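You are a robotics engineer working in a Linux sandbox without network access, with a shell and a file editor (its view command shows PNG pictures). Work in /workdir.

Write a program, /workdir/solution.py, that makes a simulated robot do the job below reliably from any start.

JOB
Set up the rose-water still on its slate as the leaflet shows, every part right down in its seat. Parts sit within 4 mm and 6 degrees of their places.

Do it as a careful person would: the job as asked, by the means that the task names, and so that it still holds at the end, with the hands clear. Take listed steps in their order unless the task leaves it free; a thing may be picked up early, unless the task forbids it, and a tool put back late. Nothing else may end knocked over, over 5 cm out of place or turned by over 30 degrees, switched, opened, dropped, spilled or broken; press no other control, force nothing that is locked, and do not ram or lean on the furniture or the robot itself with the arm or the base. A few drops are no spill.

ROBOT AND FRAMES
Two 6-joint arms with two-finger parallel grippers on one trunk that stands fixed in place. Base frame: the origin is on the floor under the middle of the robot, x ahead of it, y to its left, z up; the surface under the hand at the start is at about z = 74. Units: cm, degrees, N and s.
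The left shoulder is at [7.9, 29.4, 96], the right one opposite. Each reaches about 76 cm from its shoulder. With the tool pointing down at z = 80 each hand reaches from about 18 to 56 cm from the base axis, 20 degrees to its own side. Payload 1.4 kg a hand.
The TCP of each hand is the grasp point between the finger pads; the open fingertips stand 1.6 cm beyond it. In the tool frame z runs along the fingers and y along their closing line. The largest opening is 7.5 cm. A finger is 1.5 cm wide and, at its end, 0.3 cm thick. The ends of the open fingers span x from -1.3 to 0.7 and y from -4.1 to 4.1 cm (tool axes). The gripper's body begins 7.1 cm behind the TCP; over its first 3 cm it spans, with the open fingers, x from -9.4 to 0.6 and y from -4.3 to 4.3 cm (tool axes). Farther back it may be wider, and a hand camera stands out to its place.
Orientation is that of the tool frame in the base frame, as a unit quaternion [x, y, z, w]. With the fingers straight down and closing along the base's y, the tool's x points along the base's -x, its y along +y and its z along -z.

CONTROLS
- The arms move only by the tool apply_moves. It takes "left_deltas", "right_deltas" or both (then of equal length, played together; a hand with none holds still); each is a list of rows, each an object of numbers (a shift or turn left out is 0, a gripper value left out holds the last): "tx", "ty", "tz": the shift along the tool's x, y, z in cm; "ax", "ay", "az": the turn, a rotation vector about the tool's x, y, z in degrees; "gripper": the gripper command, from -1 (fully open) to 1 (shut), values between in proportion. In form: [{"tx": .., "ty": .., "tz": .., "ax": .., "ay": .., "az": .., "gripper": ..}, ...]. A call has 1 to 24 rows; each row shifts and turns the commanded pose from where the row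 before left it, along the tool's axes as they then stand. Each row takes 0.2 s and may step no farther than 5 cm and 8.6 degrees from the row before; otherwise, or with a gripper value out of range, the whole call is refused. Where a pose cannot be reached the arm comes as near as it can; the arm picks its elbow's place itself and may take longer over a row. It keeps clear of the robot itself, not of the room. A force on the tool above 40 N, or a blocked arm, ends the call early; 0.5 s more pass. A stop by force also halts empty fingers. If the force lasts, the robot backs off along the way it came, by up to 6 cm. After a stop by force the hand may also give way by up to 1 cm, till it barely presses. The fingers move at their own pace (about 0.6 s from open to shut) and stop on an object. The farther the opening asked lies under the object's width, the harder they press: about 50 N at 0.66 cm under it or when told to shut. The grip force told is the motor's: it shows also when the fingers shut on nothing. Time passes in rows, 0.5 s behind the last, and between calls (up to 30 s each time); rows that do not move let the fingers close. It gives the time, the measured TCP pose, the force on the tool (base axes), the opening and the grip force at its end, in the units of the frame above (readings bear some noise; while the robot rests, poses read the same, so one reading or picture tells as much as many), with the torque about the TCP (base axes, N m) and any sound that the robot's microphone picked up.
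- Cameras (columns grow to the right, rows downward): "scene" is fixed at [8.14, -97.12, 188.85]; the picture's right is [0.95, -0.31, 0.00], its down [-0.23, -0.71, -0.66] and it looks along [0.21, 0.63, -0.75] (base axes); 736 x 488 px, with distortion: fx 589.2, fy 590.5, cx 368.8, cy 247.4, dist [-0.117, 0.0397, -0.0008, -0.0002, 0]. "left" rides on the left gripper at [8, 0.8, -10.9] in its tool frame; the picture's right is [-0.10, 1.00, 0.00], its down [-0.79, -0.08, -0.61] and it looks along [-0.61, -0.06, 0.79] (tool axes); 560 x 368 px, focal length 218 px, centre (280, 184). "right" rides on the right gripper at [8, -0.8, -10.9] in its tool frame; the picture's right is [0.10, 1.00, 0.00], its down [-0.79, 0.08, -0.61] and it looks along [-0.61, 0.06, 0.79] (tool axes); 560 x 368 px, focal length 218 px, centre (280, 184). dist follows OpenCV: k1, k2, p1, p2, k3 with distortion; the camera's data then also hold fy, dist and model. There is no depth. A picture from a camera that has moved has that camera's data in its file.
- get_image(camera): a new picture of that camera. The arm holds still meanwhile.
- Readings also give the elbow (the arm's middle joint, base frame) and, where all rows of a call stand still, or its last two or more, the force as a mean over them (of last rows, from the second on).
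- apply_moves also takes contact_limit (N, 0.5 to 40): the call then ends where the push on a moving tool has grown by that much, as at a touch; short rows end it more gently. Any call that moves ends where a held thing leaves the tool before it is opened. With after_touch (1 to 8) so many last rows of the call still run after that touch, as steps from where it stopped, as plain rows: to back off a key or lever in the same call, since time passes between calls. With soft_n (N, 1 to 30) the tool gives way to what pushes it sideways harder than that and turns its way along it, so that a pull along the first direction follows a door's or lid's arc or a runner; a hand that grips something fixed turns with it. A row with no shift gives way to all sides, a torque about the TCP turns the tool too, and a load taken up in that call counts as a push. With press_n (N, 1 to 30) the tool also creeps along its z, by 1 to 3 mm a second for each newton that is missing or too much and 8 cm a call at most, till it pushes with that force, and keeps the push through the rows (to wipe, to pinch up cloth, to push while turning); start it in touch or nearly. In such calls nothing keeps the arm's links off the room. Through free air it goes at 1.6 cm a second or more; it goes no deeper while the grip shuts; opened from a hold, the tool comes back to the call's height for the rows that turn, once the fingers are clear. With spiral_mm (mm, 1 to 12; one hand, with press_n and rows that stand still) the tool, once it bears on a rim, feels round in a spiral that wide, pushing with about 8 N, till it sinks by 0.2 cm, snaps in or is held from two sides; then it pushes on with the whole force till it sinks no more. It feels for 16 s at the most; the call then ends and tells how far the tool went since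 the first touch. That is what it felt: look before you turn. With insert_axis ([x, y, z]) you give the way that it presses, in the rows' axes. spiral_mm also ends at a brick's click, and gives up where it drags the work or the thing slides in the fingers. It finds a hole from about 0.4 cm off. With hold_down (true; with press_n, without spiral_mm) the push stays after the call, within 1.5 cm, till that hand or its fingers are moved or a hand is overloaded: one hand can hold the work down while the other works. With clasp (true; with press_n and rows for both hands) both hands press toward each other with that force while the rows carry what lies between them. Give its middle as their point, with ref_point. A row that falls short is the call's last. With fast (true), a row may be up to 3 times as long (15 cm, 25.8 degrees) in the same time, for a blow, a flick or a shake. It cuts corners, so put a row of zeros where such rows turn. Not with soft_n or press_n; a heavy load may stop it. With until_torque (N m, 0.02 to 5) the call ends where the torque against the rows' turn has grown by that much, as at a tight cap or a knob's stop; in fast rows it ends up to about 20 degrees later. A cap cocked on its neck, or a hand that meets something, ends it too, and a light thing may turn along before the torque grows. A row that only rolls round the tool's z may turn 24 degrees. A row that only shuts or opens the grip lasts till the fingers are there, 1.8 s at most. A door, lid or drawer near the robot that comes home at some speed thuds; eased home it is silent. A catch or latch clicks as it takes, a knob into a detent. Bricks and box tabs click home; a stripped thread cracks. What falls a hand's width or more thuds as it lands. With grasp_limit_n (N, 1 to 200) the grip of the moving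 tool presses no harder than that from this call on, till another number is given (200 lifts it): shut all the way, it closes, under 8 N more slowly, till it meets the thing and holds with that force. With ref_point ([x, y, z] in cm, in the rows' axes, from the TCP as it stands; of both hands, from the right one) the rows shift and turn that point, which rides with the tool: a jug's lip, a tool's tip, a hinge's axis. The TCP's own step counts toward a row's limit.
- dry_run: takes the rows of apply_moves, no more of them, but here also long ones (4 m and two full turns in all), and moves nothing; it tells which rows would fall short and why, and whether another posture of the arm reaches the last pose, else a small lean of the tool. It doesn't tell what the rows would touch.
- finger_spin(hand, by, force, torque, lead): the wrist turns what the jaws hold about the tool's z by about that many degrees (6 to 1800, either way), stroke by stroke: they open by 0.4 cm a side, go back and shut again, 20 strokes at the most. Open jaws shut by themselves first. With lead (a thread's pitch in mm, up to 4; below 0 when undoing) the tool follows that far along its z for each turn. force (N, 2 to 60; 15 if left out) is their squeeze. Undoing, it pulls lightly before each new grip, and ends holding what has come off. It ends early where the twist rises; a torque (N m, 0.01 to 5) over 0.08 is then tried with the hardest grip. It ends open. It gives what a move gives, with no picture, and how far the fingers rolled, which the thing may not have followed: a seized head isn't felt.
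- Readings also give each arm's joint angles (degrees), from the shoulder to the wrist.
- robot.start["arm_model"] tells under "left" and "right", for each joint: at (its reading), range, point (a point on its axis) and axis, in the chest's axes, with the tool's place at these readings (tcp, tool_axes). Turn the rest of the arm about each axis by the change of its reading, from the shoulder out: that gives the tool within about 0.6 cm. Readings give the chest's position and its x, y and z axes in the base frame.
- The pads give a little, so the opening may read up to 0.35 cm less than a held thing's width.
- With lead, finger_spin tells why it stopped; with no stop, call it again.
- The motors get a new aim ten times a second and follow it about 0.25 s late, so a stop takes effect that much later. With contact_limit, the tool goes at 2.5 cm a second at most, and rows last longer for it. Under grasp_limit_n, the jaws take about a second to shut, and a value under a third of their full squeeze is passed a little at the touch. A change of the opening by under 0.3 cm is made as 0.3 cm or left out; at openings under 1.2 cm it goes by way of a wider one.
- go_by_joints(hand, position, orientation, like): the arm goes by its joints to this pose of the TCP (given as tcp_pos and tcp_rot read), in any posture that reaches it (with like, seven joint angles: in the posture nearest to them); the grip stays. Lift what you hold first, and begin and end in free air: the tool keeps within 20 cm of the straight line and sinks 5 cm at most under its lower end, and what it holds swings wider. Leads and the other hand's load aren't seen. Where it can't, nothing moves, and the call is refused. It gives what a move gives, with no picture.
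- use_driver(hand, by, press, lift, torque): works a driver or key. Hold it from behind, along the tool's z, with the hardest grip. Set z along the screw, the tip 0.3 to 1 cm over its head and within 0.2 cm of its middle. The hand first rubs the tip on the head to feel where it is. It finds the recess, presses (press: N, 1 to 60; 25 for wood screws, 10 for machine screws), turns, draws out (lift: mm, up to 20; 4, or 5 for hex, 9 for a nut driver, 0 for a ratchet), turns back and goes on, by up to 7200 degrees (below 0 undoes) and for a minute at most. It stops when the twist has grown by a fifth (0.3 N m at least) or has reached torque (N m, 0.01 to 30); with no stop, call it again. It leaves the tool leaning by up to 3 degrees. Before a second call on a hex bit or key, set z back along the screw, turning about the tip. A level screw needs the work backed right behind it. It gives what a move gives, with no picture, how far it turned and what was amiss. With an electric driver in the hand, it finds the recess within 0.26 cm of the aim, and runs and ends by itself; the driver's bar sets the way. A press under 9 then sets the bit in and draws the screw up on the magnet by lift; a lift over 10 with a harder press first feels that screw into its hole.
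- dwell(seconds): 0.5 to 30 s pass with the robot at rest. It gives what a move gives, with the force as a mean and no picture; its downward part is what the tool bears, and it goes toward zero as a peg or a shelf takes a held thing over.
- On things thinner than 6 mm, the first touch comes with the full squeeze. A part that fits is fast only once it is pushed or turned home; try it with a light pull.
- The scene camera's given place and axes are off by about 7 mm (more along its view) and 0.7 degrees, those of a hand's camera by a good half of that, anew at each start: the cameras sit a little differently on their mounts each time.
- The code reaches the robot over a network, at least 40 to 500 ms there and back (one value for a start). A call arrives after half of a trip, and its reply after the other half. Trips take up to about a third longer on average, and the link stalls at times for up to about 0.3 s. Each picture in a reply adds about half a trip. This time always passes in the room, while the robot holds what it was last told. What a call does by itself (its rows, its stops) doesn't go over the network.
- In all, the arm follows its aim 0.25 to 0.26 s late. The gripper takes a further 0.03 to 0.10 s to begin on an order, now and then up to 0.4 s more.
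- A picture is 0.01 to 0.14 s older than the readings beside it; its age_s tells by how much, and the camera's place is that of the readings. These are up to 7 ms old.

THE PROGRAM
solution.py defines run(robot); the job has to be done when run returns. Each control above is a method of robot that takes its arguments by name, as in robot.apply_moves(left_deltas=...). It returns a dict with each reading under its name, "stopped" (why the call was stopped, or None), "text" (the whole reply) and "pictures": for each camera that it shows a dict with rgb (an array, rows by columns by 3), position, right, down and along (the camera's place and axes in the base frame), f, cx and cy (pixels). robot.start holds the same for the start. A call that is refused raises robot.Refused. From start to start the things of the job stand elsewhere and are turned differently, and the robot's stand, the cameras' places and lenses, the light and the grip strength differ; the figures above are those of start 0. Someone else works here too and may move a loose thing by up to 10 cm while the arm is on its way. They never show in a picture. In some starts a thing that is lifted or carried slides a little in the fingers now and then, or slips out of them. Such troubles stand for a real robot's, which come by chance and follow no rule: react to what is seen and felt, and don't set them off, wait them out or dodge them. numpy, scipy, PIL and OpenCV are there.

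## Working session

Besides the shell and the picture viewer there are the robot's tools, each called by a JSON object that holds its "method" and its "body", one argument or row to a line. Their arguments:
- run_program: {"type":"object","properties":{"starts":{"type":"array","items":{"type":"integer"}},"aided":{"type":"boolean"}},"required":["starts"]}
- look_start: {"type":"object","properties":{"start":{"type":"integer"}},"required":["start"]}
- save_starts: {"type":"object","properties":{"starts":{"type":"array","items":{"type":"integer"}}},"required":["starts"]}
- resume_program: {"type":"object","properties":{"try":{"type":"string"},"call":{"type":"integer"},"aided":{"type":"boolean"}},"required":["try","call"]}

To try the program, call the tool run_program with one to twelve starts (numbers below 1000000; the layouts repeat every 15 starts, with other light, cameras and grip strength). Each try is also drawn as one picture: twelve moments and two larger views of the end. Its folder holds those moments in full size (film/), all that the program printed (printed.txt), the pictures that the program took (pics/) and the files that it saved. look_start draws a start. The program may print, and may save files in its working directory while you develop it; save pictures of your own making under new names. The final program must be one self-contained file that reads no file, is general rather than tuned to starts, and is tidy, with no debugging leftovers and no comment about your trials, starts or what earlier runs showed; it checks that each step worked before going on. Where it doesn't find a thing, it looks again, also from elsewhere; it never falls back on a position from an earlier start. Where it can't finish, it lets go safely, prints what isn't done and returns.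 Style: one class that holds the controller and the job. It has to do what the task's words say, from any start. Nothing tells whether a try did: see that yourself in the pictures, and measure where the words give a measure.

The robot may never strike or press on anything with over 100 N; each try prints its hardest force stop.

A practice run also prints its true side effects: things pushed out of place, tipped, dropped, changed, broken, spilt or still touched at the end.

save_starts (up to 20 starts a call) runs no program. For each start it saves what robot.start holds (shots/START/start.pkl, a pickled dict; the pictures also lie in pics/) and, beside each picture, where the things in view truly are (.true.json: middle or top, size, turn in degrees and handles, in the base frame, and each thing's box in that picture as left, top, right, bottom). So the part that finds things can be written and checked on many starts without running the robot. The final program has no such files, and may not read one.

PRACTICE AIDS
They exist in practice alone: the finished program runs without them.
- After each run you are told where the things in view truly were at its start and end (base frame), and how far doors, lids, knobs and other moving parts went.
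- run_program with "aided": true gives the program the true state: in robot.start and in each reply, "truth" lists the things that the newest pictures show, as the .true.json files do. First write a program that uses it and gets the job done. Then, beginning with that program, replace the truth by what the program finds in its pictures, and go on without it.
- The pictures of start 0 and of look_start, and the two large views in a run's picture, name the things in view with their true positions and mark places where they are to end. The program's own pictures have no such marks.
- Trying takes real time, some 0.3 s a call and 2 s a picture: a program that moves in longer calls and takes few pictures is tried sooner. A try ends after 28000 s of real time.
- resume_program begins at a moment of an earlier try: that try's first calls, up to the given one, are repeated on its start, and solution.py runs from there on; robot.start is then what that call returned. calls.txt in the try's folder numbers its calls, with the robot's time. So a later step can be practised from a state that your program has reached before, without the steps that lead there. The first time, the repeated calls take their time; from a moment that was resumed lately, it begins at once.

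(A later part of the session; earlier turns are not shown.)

View /workdir/v/a.png

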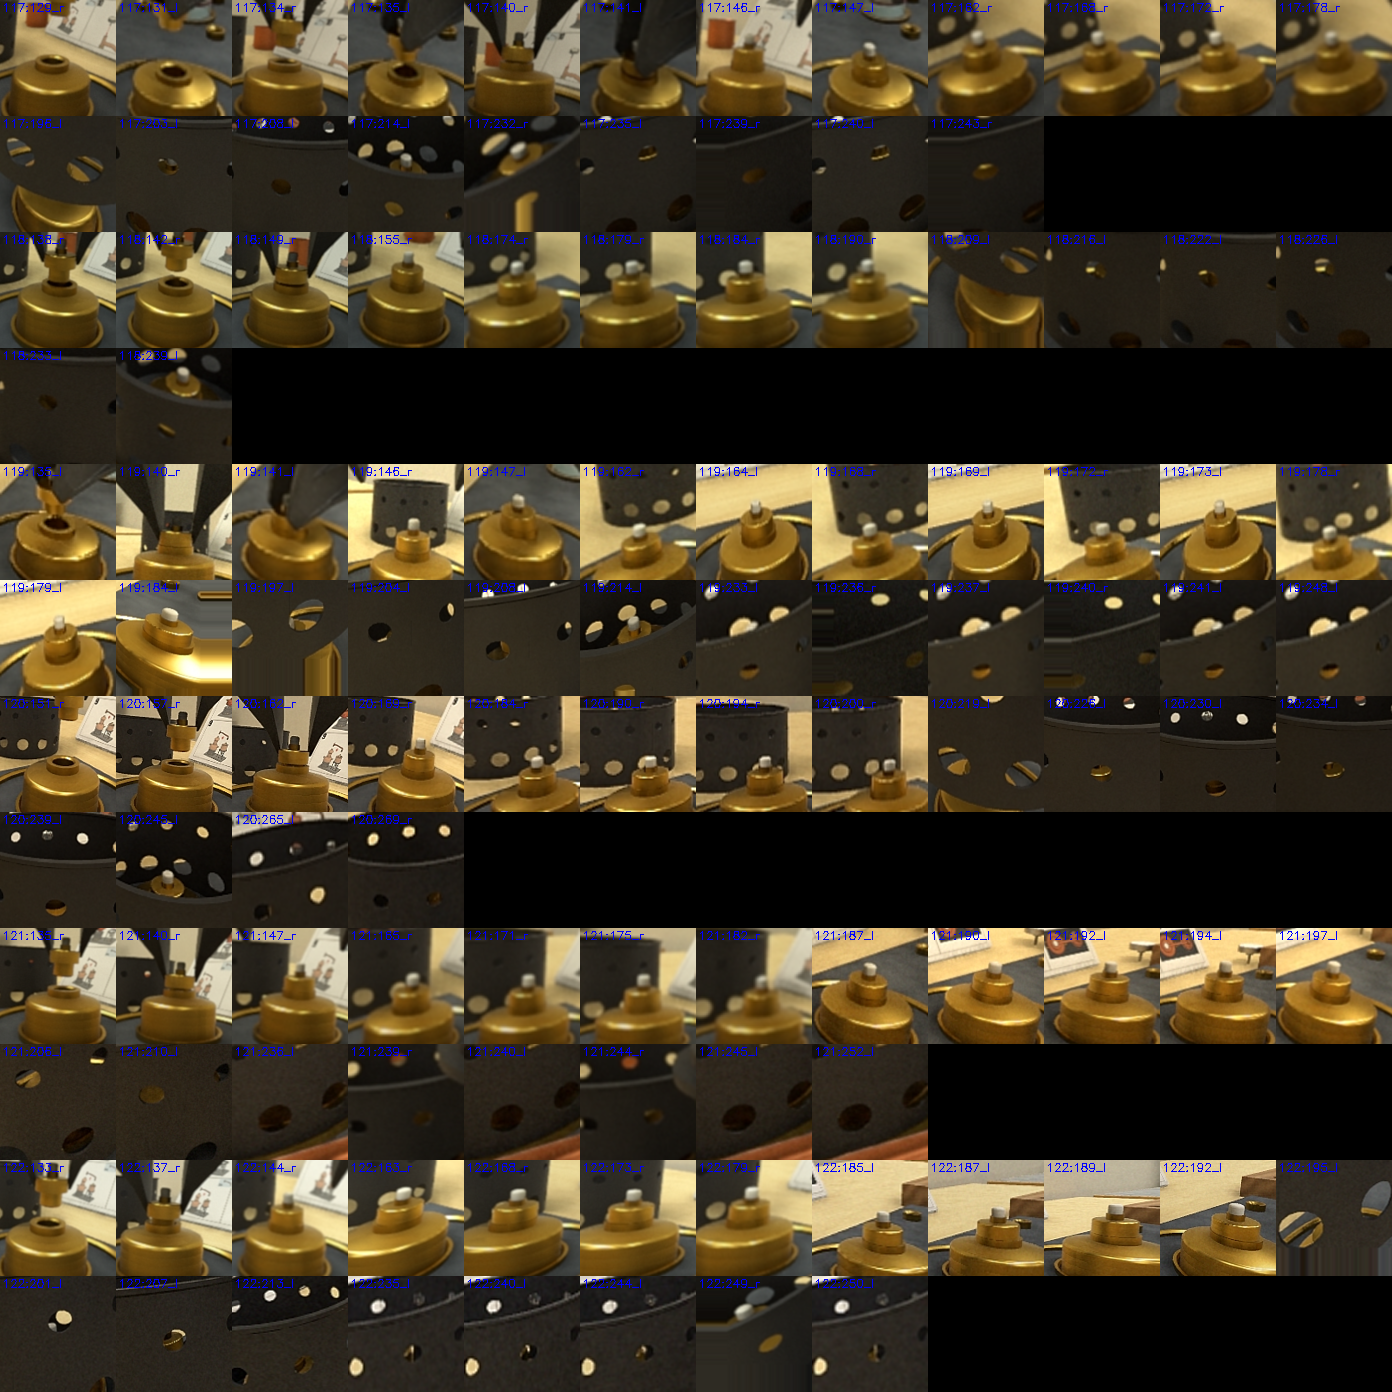

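View /workdir/v/b.png

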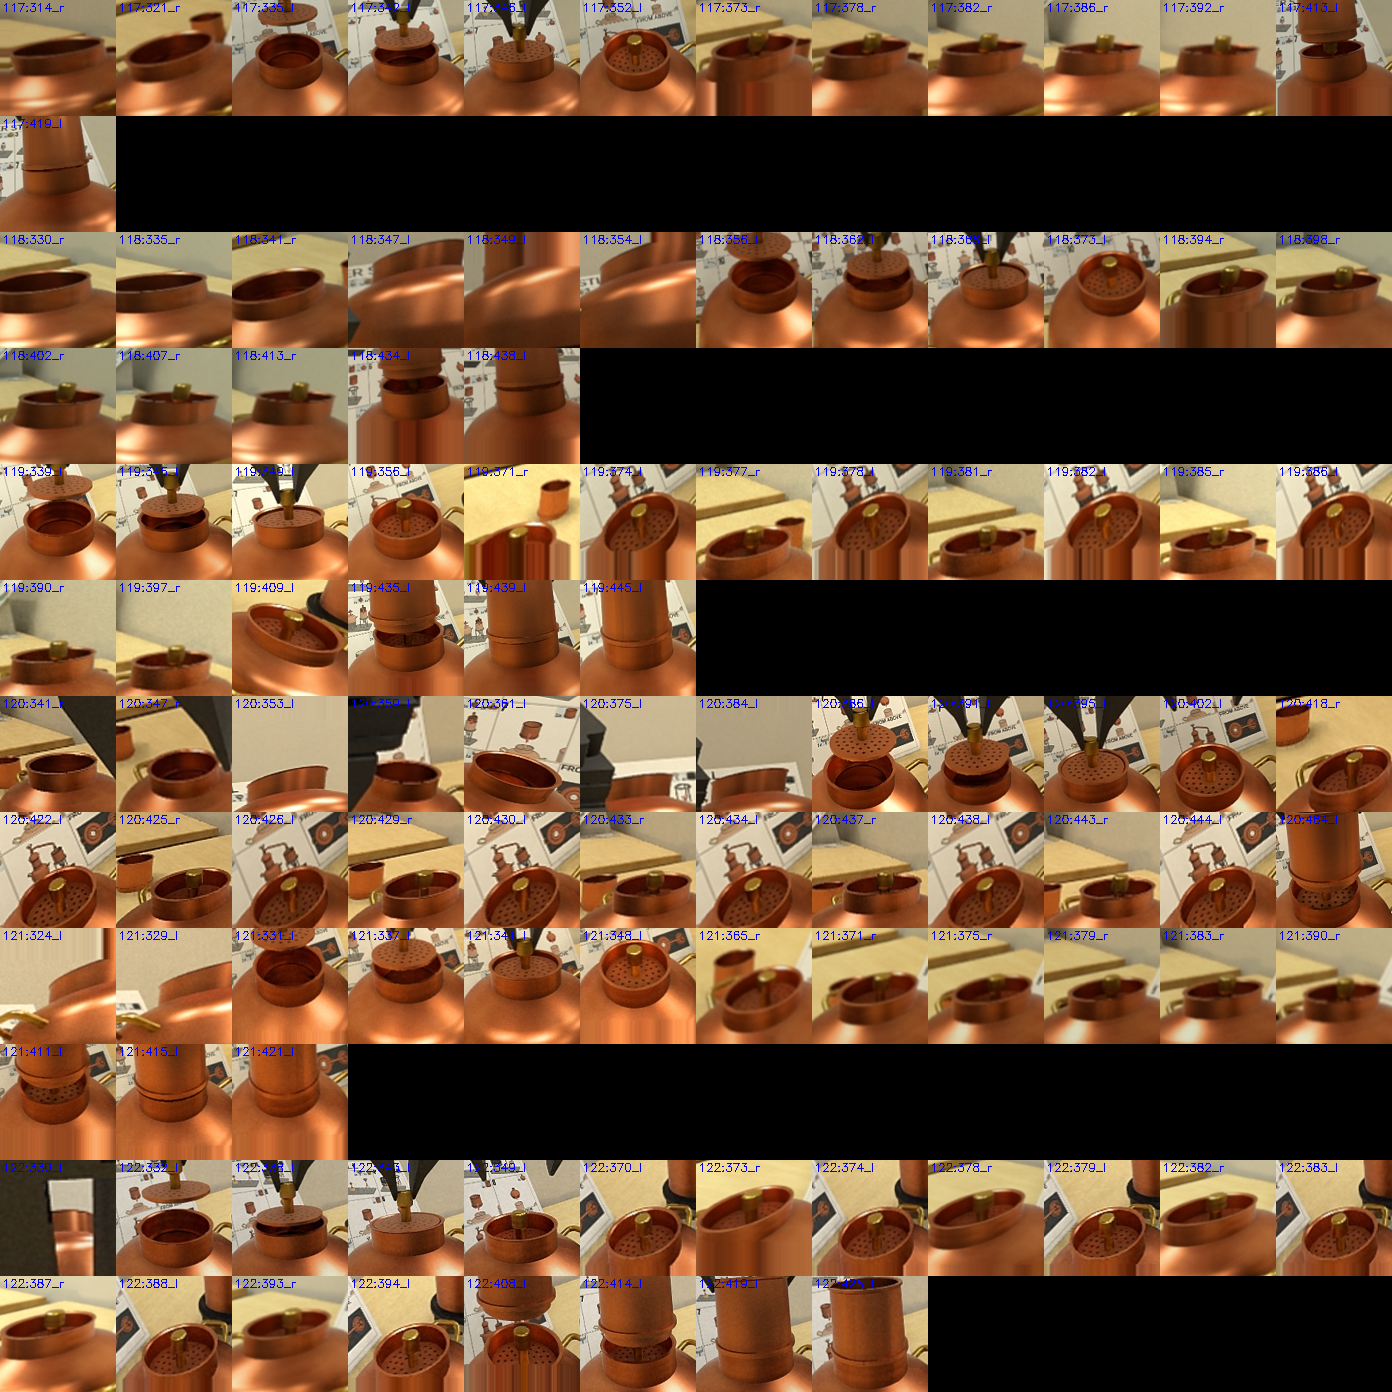

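View /workdir/v/c.png

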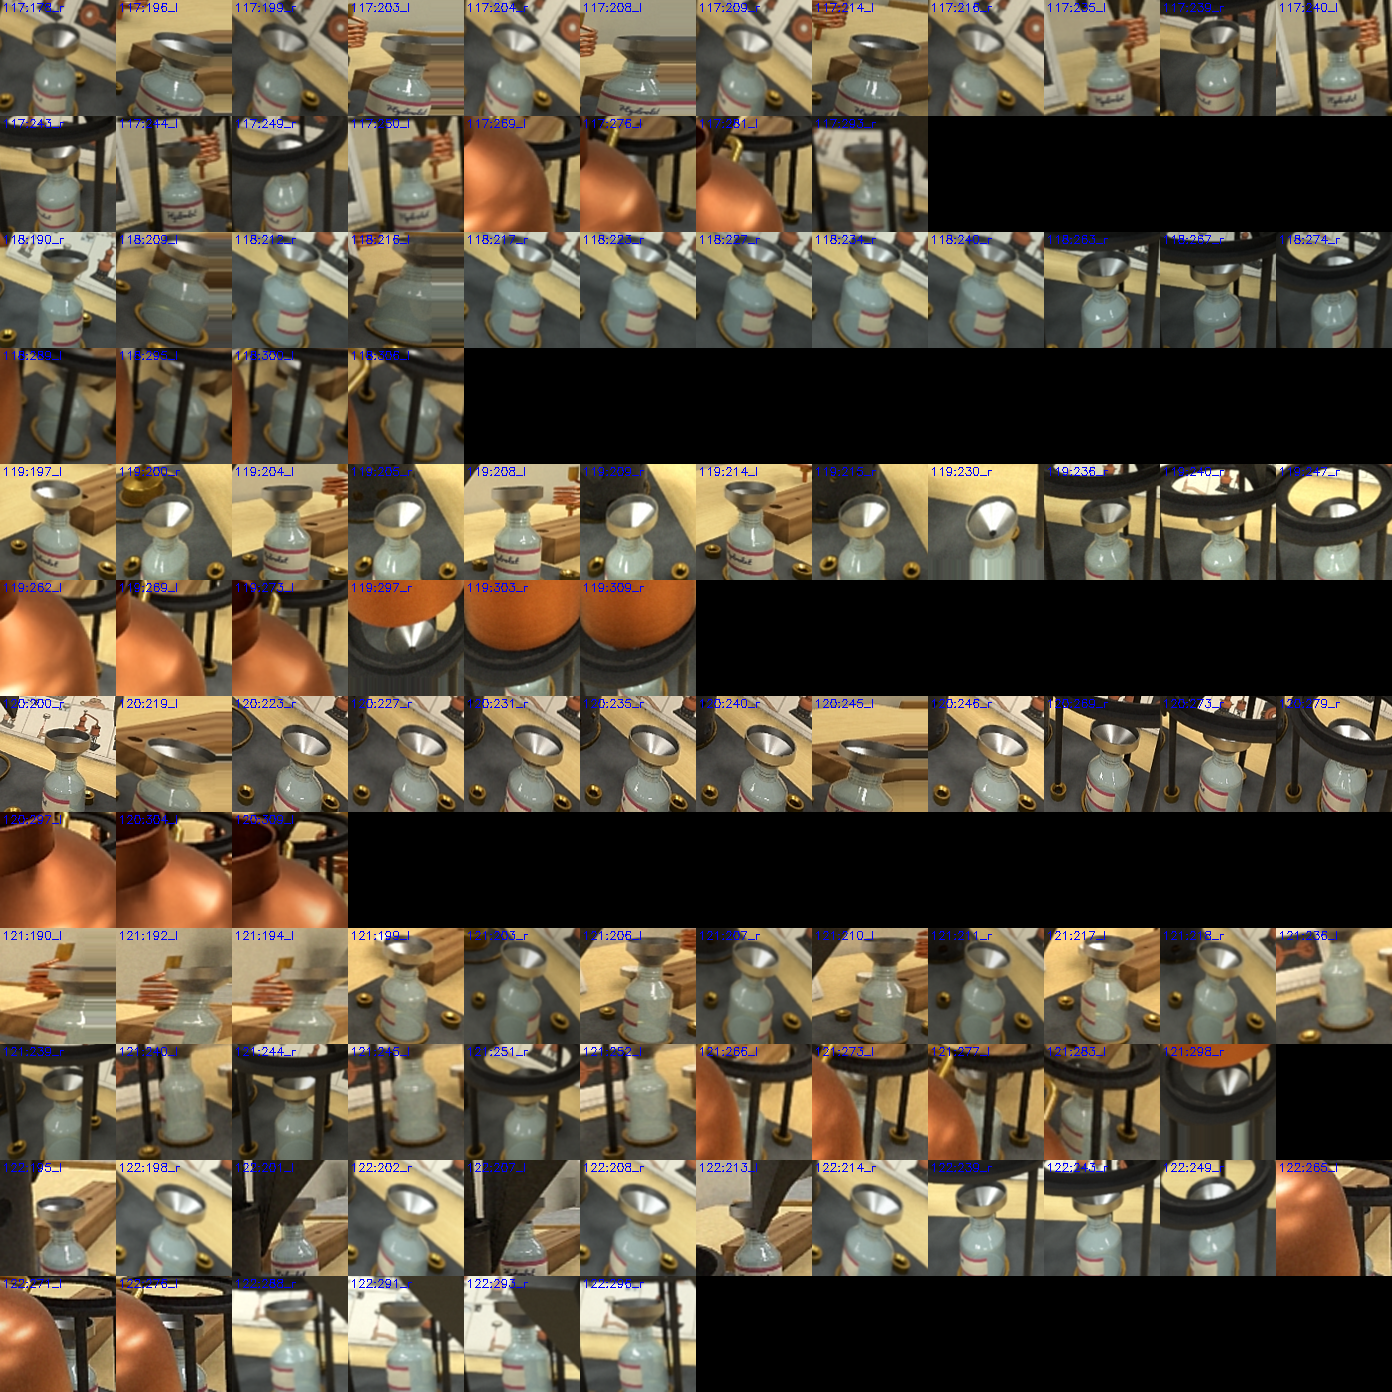

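{"method": "run_program", "body": {
  "starts": [123,124,125,126,127,128]
}}

```text
start 123: the program ran to its end; ended at 862 s after 495 calls; force stops 0; side effects: none; picture: runs/054_start123/film.png
truly, at the start (base frame, cm): spirit burner middle [38.4, 30.8, 75.6], turned -94.0 degrees; wick holder middle [63.3, -12.7, 77.9], turned -89.0 degrees; black stove ring middle [65.4, 35.2, 78.0], turned -88.0 degrees; copper boiler middle [47.7, 62.5, 78.4], turned 159.0 degrees; petal sieve middle [45.1, 40.2, 75.4], turned 127.0 degrees; petal column middle [60.3, 47.9, 76.9], turned 118.0 degrees; copper helmet middle [33.6, 39.9, 77.4], turned -87.0 degrees; receiving bottle middle [36.9, -8.6, 77.3], turned 36.0 degrees; steel drip cone middle [71.1, -21.8, 75.9], turned -108.0 degrees; black tripod middle [50.8, -35.8, 79.9], turned -42.0 degrees; cooler pot middle [49.1, -13.4, 77.8], turned -167.0 degrees; cooling coil middle [67.2, -46.8, 78.3], turned -88.0 degrees; vapour pipe middle [36.8, 12.9, 79.7], turned -102.0 degrees; dial thermometer middle [37.0, -19.4, 75.5], turned -143.0 degrees; stepped rest middle [36.8, 12.9, 77.4], turned -102.0 degrees; slate base middle [54.8, 10.0, 75.3], turned -90.0 degrees
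truly, at the end (base frame, cm): black stove ring middle [54.8, 17.5, 79.8], turned -112.0 degrees; copper boiler middle [54.9, 17.5, 87.2], turned 90.0 degrees; petal column middle [54.9, 17.6, 93.7], turned 65.0 degrees; copper helmet middle [55.0, 17.6, 99.2], turned -122.0 degrees; receiving bottle middle [54.8, 1.4, 79.1], turned 52.0 degrees; black tripod middle [54.9, 1.5, 81.7], turned 30.0 degrees; cooler pot middle [54.8, 1.5, 90.8], turned -174.0 degrees; cooling coil middle [54.9, 1.5, 91.7], turned 137.0 degrees; vapour pipe middle [54.9, 9.6, 101.5], turned -90.0 degrees; dial thermometer middle [54.9, 17.6, 106.6], turned -103.0 degrees; stepped rest middle [36.7, 12.9, 77.4], turned -103.0 degrees; drilled rest middle [63.4, -22.4, 75.7], turned -89.0 degrees
The still is set up.

start 124: the program ran to its end; ended at 1138 s after 568 calls; force stops 0; side effects: none; picture: runs/054_start124/film.png
truly, at the start (base frame, cm): spirit burner middle [37.7, 3.2, 75.6], turned -111.0 degrees; wick holder middle [64.8, -35.7, 77.9], turned -93.0 degrees; black stove ring middle [66.6, 18.6, 78.0], turned -88.0 degrees; copper boiler middle [55.3, 39.7, 78.4], turned 41.0 degrees; petal sieve middle [52.6, 22.3, 75.4], turned 173.0 degrees; petal column middle [56.0, 13.7, 76.9], turned -86.0 degrees; copper helmet middle [42.1, 18.6, 77.4], turned 109.0 degrees; receiving bottle middle [47.7, -22.2, 77.3], turned 24.0 degrees; steel drip cone middle [73.5, -15.0, 75.9], turned 73.0 degrees; black tripod middle [48.0, -52.0, 79.9], turned -150.0 degrees; cooler pot middle [53.5, -34.8, 77.8], turned -98.0 degrees; cooling coil middle [38.8, -39.0, 79.9], turned 92.0 degrees; vapour pipe middle [39.5, -18.3, 79.7], turned -82.0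 degrees; dial thermometer middle [73.6, -52.5, 75.5], turned 156.0 degrees; stepped rest middle [39.5, -18.3, 77.4], turned -82.0 degrees; drilled rest middle [64.4, -45.4, 75.7], turned -93.0 degrees
truly, at the end (base frame, cm): spirit burner middle [59.7, -2.5, 77.4], turned -131.0 degrees; black stove ring middle [59.8, -2.5, 79.8], turned -114.0 degrees; copper boiler middle [59.8, -2.5, 87.2], turned -92.0 degrees; petal column middle [59.9, -2.5, 93.7], turned -130.0 degrees; copper helmet middle [59.9, -2.5, 99.2], turned 97.0 degrees; receiving bottle middle [59.8, -18.5, 79.1], turned 24.0 degrees; steel drip cone middle [59.9, -18.4, 82.5], turned 53.0 degrees; black tripod middle [59.8, -18.5, 81.7], turned -90.0 degrees; cooler pot middle [59.7, -18.5, 90.8], turned -70.0 degrees; cooling coil middle [59.6, -18.5, 91.7], turned 114.0 degrees; vapour pipe middle [59.7, -10.5, 101.5], turned -91.0 degrees; dial thermometer middle [59.8, -2.5, 106.6], turned -143.0 degrees; stepped rest middle [39.4, -18.3, 77.4], turned -82.0 degrees; drilled rest middle [64.3, -45.4, 75.7], turned -92.0 degrees
Setback: the stepped rest isn't where it was.
Setback: the stepped rest isn't where it was.
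Setback: the stepped rest isn't where it was.
Setback: the stepped rest isn't where it was.
The still is set up.

start 125: the program ran to its end; ended at 1029 s after 568 calls; force stops 0; side effects: none; picture: runs/054_start125/film.png
truly, at the start (base frame, cm): spirit burner middle [33.0, 28.2, 75.6], turned -164.0 degrees; wick holder middle [61.8, -32.0, 77.9], turned -90.0 degrees; black stove ring middle [60.4, 14.3, 78.0], turned -122.0 degrees; copper boiler middle [55.1, 41.1, 78.4], turned -120.0 degrees; petal sieve middle [33.0, 7.2, 75.4], turned -18.0 degrees; petal column middle [68.9, -6.4, 76.9], turned 148.0 degrees; copper helmet middle [42.7, 24.2, 77.4], turned 64.0 degrees; receiving bottle middle [35.9, -48.0, 77.3], turned -149.0 degrees; steel drip cone middle [54.0, -29.9, 75.9], turned 106.0 degrees; black tripod middle [49.3, -44.9, 79.9], turned 41.0 degrees; cooler pot middle [34.5, -32.2, 77.8], turned -82.0 degrees; cooling coil middle [72.4, -41.7, 79.9], turned -94.0 degrees; vapour pipe middle [36.6, -14.6, 79.7], turned -107.0 degrees; dial thermometer middle [69.6, -32.5, 75.5], turned 68.0 degrees; stepped rest middle [36.6, -14.6, 77.4], turned -107.0 degrees; slate base middle [54.8, -10.0, 75.3], turned -90.0 degrees
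truly, at the end (base frame, cm): spirit burner middle [54.8, -2.4, 77.4], turned -161.0 degrees; black stove ring middle [54.8, -2.5, 79.8], turned -131.0 degrees; copper boiler middle [54.8, -2.5, 87.2], turned -87.0 degrees; petal column middle [54.8, -2.5, 93.7], turned 156.0 degrees; copper helmet middle [54.7, -2.4, 99.2], turned 43.0 degrees; receiving bottle middle [54.8, -18.4, 79.1], turned -110.0 degrees; steel drip cone middle [54.8, -18.4, 82.5], turned 137.0 degrees; black tripod middle [54.8, -18.5, 81.7], turned 29.0 degrees; cooler pot middle [54.7, -18.5, 90.8], turned -70.0 degrees; cooling coil middle [54.7, -18.4, 91.7], turned -68.0 degrees; vapour pipe middle [54.7, -10.4, 101.5], turned -90.0 degrees; dial thermometer middle [54.7, -2.4, 106.6], turned 97.0 degrees; stepped rest middle [36.5, -14.6, 77.4], turned -107.0 degrees; drilled rest middle [61.7, -41.8, 75.7], turned -90.0 degrees
Setback: the black tripod won't go into its seat.
The still is set up.

start 126: the program ran to its end; ended at 861 s after 490 calls; force stops 0; side effects: none; picture: runs/054_start126/film.png
truly, at the start (base frame, cm): spirit burner middle [41.7, 10.6, 75.6], turned 176.0 degrees; wick holder middle [61.8, -27.0, 77.9], turned -90.0 degrees; black stove ring middle [59.1, 24.1, 78.0], turned -122.0 degrees; copper boiler middle [40.2, 33.6, 78.4], turned -1.0 degrees; petal sieve middle [60.9, 43.0, 75.4], turned -109.0 degrees; petal column middle [69.3, 5.0, 76.9], turned 83.0 degrees; copper helmet middle [44.1, 19.9, 77.4], turned -91.0 degrees; receiving bottle middle [48.9, -26.0, 77.3], turned 41.0 degrees; steel drip cone middle [70.0, -12.1, 75.9], turned 143.0 degrees; black tripod middle [46.0, -53.9, 79.9], turned 40.0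 degrees; cooler pot middle [32.8, -30.5, 77.8], turned 11.0 degrees; cooling coil middle [73.4, -42.5, 79.9], turned 117.0 degrees; vapour pipe middle [34.6, -7.8, 79.7], turned -87.0 degrees; dial thermometer middle [54.8, -36.6, 75.5], turned 32.0 degrees; stepped rest middle [34.6, -7.8, 77.4], turned -87.0 degrees; slate base middle [54.8, -5.0, 75.3], turned -90.0 degrees
truly, at the end (base frame, cm): black stove ring middle [54.8, 2.4, 79.8], turned -148.0 degrees; copper boiler middle [54.9, 2.4, 87.2], turned -93.0 degrees; petal column middle [54.8, 2.4, 93.7], turned 110.0 degrees; copper helmet middle [54.7, 2.4, 99.2], turned -109.0 degrees; receiving bottle middle [54.9, -13.5, 79.1], turned 82.0 degrees; steel drip cone middle [54.7, -13.5, 82.5], turned 143.0 degrees; black tripod middle [54.9, -13.4, 81.7], turned 150.0 degrees; cooler pot middle [54.8, -13.4, 90.8], turned 15.0 degrees; cooling coil middle [54.8, -13.4, 91.7], turned 146.0 degrees; vapour pipe middle [54.8, -5.5, 101.5], turned -90.0 degrees; dial thermometer middle [54.8, 2.5, 106.6], turned 71.0 degrees; drilled rest middle [61.8, -36.7, 75.7], turned -90.0 degrees; stepped rest middle [34.4, -7.9, 77.4], turned -87.0 degrees
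Setback: the dial thermometer can't be seated as it is held.
Setback: the dial thermometer can't be seated as it is held.
The still is set up.

start 127: the program ran to its end; ended at 928 s after 526 calls; force stops 0; side effects: none; picture: runs/054_start127/film.png
truly, at the start (base frame, cm): spirit burner middle [36.0, 17.9, 75.6], turned 101.0 degrees; wick holder middle [61.8, -27.0, 77.9], turned -90.0 degrees; black stove ring middle [62.7, 22.6, 78.0], turned -140.0 degrees; copper boiler middle [48.3, 47.2, 78.4], turned 175.0 degrees; petal sieve middle [48.5, 21.5, 75.4], turned -95.0 degrees; petal column middle [66.9, 42.1, 76.9], turned -106.0 degrees; copper helmet middle [37.7, 31.0, 77.4], turned 159.0 degrees; receiving bottle middle [40.6, -20.1, 77.3], turned -20.0 degrees; steel drip cone middle [70.8, -25.3, 75.9], turned 109.0 degrees; black tripod middle [49.2, -45.7, 79.9], turned 29.0 degrees; cooler pot middle [47.2, -31.6, 77.8], turned -72.0 degrees; cooling coil middle [72.1, -51.0, 79.9], turned 27.0 degrees; vapour pipe middle [35.9, -3.9, 79.7], turned -77.0 degrees; dial thermometer middle [33.4, -33.7, 75.5], turned 46.0 degrees; stepped rest middle [35.9, -3.9, 77.4], turned -77.0 degrees; drilled rest middle [61.8, -36.8, 75.7], turned -90.0 degrees
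truly, at the end (base frame, cm): black stove ring middle [54.9, 2.4, 79.8], turned -142.0 degrees; copper boiler middle [54.8, 2.5, 87.2], turned 88.0 degrees; petal column middle [54.7, 2.5, 93.7], turned -143.0 degrees; copper helmet middle [54.7, 2.5, 99.2], turned 143.0 degrees; receiving bottle middle [54.9, -13.5, 79.1], turned -10.0 degrees; steel drip cone middle [54.9, -13.4, 82.5], turned 139.0 degrees; black tripod middle [54.9, -13.5, 81.7], turned 30.0 degrees; cooler pot middle [54.9, -13.5, 90.8], turned -68.0 degrees; cooling coil middle [55.0, -13.5, 91.7], turned 62.0 degrees; vapour pipe middle [54.8, -5.5, 101.5], turned -89.0 degrees; dial thermometer middle [54.6, 2.6, 106.6], turned 86.0 degrees; drilled rest middle [61.8, -36.7, 75.7], turned -90.0 degrees
Setback: the left arm was stopped: stopped in row 6 (left hand): the held thing left the tool; the commanded pose is now the measured one.
The still is set up.

start 128: the program ran to its end; ended at 3029 s after 835 calls; force stops 0; side effects: none; picture: runs/054_start128/film.png
truly, at the start (base frame, cm): spirit burner middle [40.0, 17.7, 75.6], turned -115.0 degrees; wick holder middle [73.6, -22.6, 77.9], turned -101.0 degrees; black stove ring middle [69.1, 25.7, 78.0], turned -68.0 degrees; copper boiler middle [52.4, 43.4, 78.4], turned -86.0 degrees; petal sieve middle [53.7, 22.3, 75.4], turned 174.0 degrees; petal column middle [39.8, 42.3, 76.9], turned -164.0 degrees; copper helmet middle [40.2, 27.4, 77.4], turned -82.0 degrees; receiving bottle middle [39.4, -19.1, 77.3], turned 116.0 degrees; steel drip cone middle [76.1, -39.6, 75.3], turned 71.0 degrees; black tripod middle [46.0, -44.9, 79.9], turned 84.0 degrees; cooler pot middle [44.1, -30.1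, 77.8], turned -76.0 degrees; cooling coil middle [59.0, -48.0, 79.9], turned -99.0 degrees; vapour pipe middle [40.0, 0.5, 79.7], turned -86.0 degrees; dial thermometer middle [48.5, -10.5, 75.5], turned 76.0 degrees; stepped rest middle [40.0, 0.5, 77.4], turned -86.0 degrees; slate base middle [59.8, 0.0, 75.3], turned -90.0 degrees
truly, at the end (base frame, cm): spirit burner middle [59.8, 7.5, 77.4], turned -125.0 degrees; black stove ring middle [59.7, 7.5, 79.8], turned -85.0 degrees; copper boiler middle [59.7, 7.4, 87.2], turned -91.0 degrees; petal column middle [59.6, 7.5, 93.7], turned 157.0 degrees; copper helmet middle [59.6, 7.6, 99.2], turned -101.0 degrees; receiving bottle middle [59.9, -8.4, 79.1], turned 118.0 degrees; steel drip cone middle [59.9, -8.3, 82.5], turned 95.0 degrees; black tripod middle [59.8, -8.4, 81.7], turned 150.0 degrees; cooler pot middle [59.7, -8.5, 90.8], turned -77.0 degrees; cooling coil middle [59.7, -8.5, 91.7], turned -53.0 degrees; vapour pipe middle [59.7, -0.5, 101.5], turned -90.0 degrees
Setback: the right hand can't reach there.
Setback: the left arm was stopped: stopped in row 6 (left hand): the held thing left the tool; the commanded pose is now the measured one.
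Giving up: the dial thermometer could not be found.
Not seated: dial thermometer.
```

```bash
cd /workdir && cat runs/054_start128/printed.txt; ls runs/054_start128/film; awk '{d=$2-p; if(d>12) print $0, d; p=$2}' runs/054_start128/calls.txt | head -80; ls src; wc -l src/*
```

```text
Setback: the right hand can't reach there.
Setback: the left arm was stopped: stopped in row 6 (left hand): the held thing left the tool; the commanded pose is now the measured one.
Giving up: the dial thermometer could not be found.
Not seated: dial thermometer.
00_0s.png
01_58s.png
02_165s.png
03_264s.png
04_457s.png
05_628s.png
06_961s.png
07_1287s.png
08_1619s.png
09_2027s.png
10_2429s.png
11_3029s.png
33 95.5 s apply_moves 33.6
39 137.4 s apply_moves 34
129 314.9 s apply_moves 34.3
143 361.9 s apply_moves 22.4
149 389.3 s apply_moves 21.3
501 1046.8 s apply_moves 23.8
508 1090.8 s apply_moves 29.2
515 1128.2 s apply_moves 26.6
545 1205.9 s apply_moves 27.4
552 1248.8 s apply_moves 29.8
558 1286.7 s apply_moves 30.4
562 1322.7 s apply_moves 28.1
565 1356.5 s apply_moves 29.5
571 1393.5 s apply_moves 30.4
577 1437.0 s apply_moves 30
583 1472.6 s apply_moves 27.9
590 1516.1 s apply_moves 29.4
593 1550.9 s apply_moves 29.7
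596 1585.1 s apply_moves 30.4
599 1619.2 s apply_moves 30.5
606 1662.7 s apply_moves 30.8
612 1702.0 s apply_moves 30.7
619 1746.6 s apply_moves 30.4
629 1800.0 s apply_moves 33.9
640 1857.8 s apply_moves 33.3
646 1899.4 s apply_moves 34.2
653 1942.1 s apply_moves 33.4
660 1986.1 s apply_moves 30.5
666 2027.3 s apply_moves 32.6
672 2070.6 s apply_moves 34.6
681 2122.2 s apply_moves 34.7
686 2171.2 s dwell 40.8
696 2220.7 s apply_moves 26
702 2259.8 s apply_moves 30.7
709 2303.8 s apply_moves 30.4
739 2384.9 s apply_moves 30.7
745 2429.3 s apply_moves 32.7
751 2473.1 s apply_moves 34.3
755 2510.3 s apply_moves 29.4
760 2549.2 s apply_moves 29.7
763 2585.9 s apply_moves 31.6
769 2627.3 s apply_moves 32.4
775 2665.6 s apply_moves 28.9
778 2694.9 s apply_moves 25.4
781 2725.0 s apply_moves 26.6
787 2762.6 s apply_moves 31
788 2788.9 s apply_moves 26.3
795 2831.2 s apply_moves 28.4
805 2881.8 s apply_moves 31
816 2936.2 s apply_moves 30
822 2974.2 s apply_moves 30.5
829 3016.5 s apply_moves 29.2
a_geo.py
b_models.py
c_arm.py
d_image.py
e_grips.py
f_class.py
g_see.py
h_find.py
i_plan.py
j_move.py
k_job.py
z_run.py
   232 src/a_geo.py
    84 src/b_models.py
    87 src/c_arm.py
   236 src/d_image.py
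   178 src/e_grips.py
   149 src/f_class.py
   201 src/g_see.py
   309 src/h_find.py
   464 src/i_plan.py
   102 src/j_move.py
   371 src/k_job.py
     3 src/z_run.py
  2416 total
```

View /workdir/runs/054_start128/film.png

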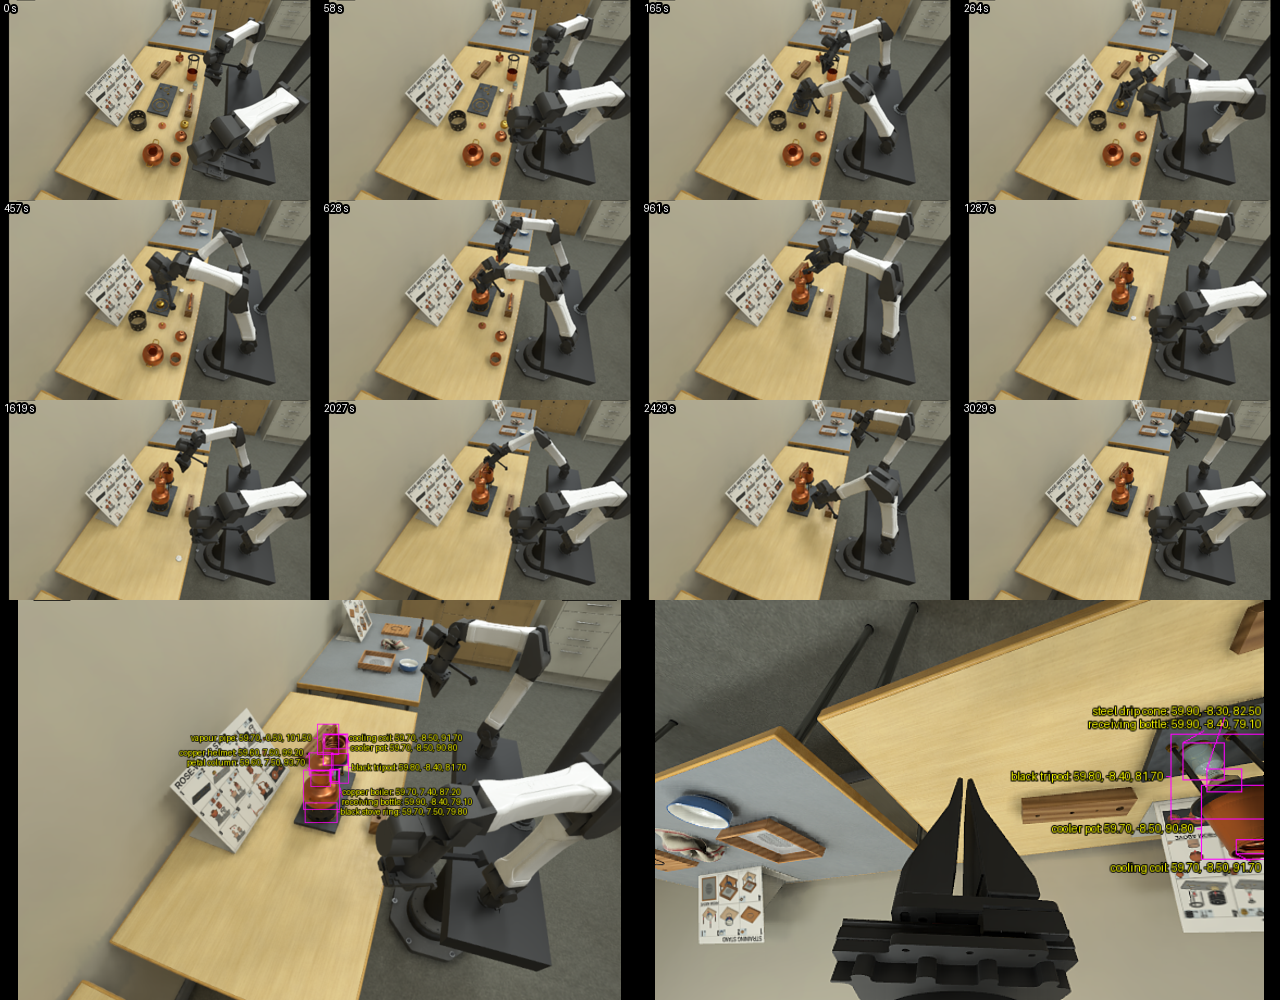

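```bash
cd /workdir && python3 - <<'E'
import cv2,numpy as np,glob
fs=sorted(glob.glob('runs/054_start128/film/*.png'))[6:12]
ims=[cv2.imread(f) for f in fs]; print(ims[0].shape)
cv2.imwrite('v/a.png',np.vstack([np.hstack(ims[i:i+2]) for i in (0,2,4)]))
E
sed -n 485,560p runs/054_start128/calls.txt | tr '\n' ';'; ls runs/054_start128/pics | grep scene
```

```text
(400, 640, 3)
485 979.4 s dwell;486 980.4 s go_by_joints;487 981.6 s dwell;488 992.4 s dwell;489 998.0 s apply_moves;490 999.1 s apply_moves;491 1002.9 s apply_moves;492 1003.2 s get_image;493 1006.2 s apply_moves;494 1006.5 s get_image;495 1011.1 s apply_moves;496 1011.3 s get_image;497 1016.6 s apply_moves;498 1017.8 s apply_moves;499 1022.8 s apply_moves;500 1023.0 s get_image;501 1046.8 s apply_moves;502 1051.6 s apply_moves;503 1051.9 s get_image;504 1055.8 s apply_moves;505 1056.0 s get_image;506 1061.4 s apply_moves;507 1061.6 s get_image;508 1090.8 s apply_moves;509 1091.1 s get_image;510 1094.1 s apply_moves;511 1094.4 s get_image;512 1100.4 s apply_moves;513 1101.3 s apply_moves;514 1101.6 s get_image;515 1128.2 s apply_moves;516 1129.5 s apply_moves;517 1129.8 s get_image;518 1133.9 s apply_moves;519 1134.2 s get_image;520 1137.4 s apply_moves;521 1137.6 s get_image;522 1140.8 s apply_moves;523 1141.0 s get_image;524 1145.2 s apply_moves;525 1145.4 s get_image;526 1148.0 s apply_moves;527 1148.2 s get_image;528 1151.5 s apply_moves;529 1151.7 s get_image;530 1154.6 s apply_moves;531 1156.0 s apply_moves;532 1156.2 s get_image;533 1160.4 s apply_moves;534 1160.6 s get_image;535 1164.0 s apply_moves;536 1164.2 s get_image;537 1167.4 s apply_moves;538 1167.7 s get_image;539 1171.9 s apply_moves;540 1172.1 s get_image;541 1174.7 s apply_moves;542 1175.0 s get_image;543 1178.2 s apply_moves;544 1178.5 s get_image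;545 1205.9 s apply_moves;546 1209.9 s apply_moves;547 1210.1 s get_image;548 1213.8 s apply_moves;549 1214.1 s get_image;550 1218.8 s apply_moves;551 1219.0 s get_image;552 1248.8 s apply_moves;553 1249.0 s get_image;554 1252.8 s apply_moves;555 1253.2 s get_image;556 1256.1 s apply_moves;557 1256.3 s get_image;558 1286.7 s apply_moves;559 1290.3 s apply_moves;560 1290.5 s get_image;000_scene.json
000_scene.png
```

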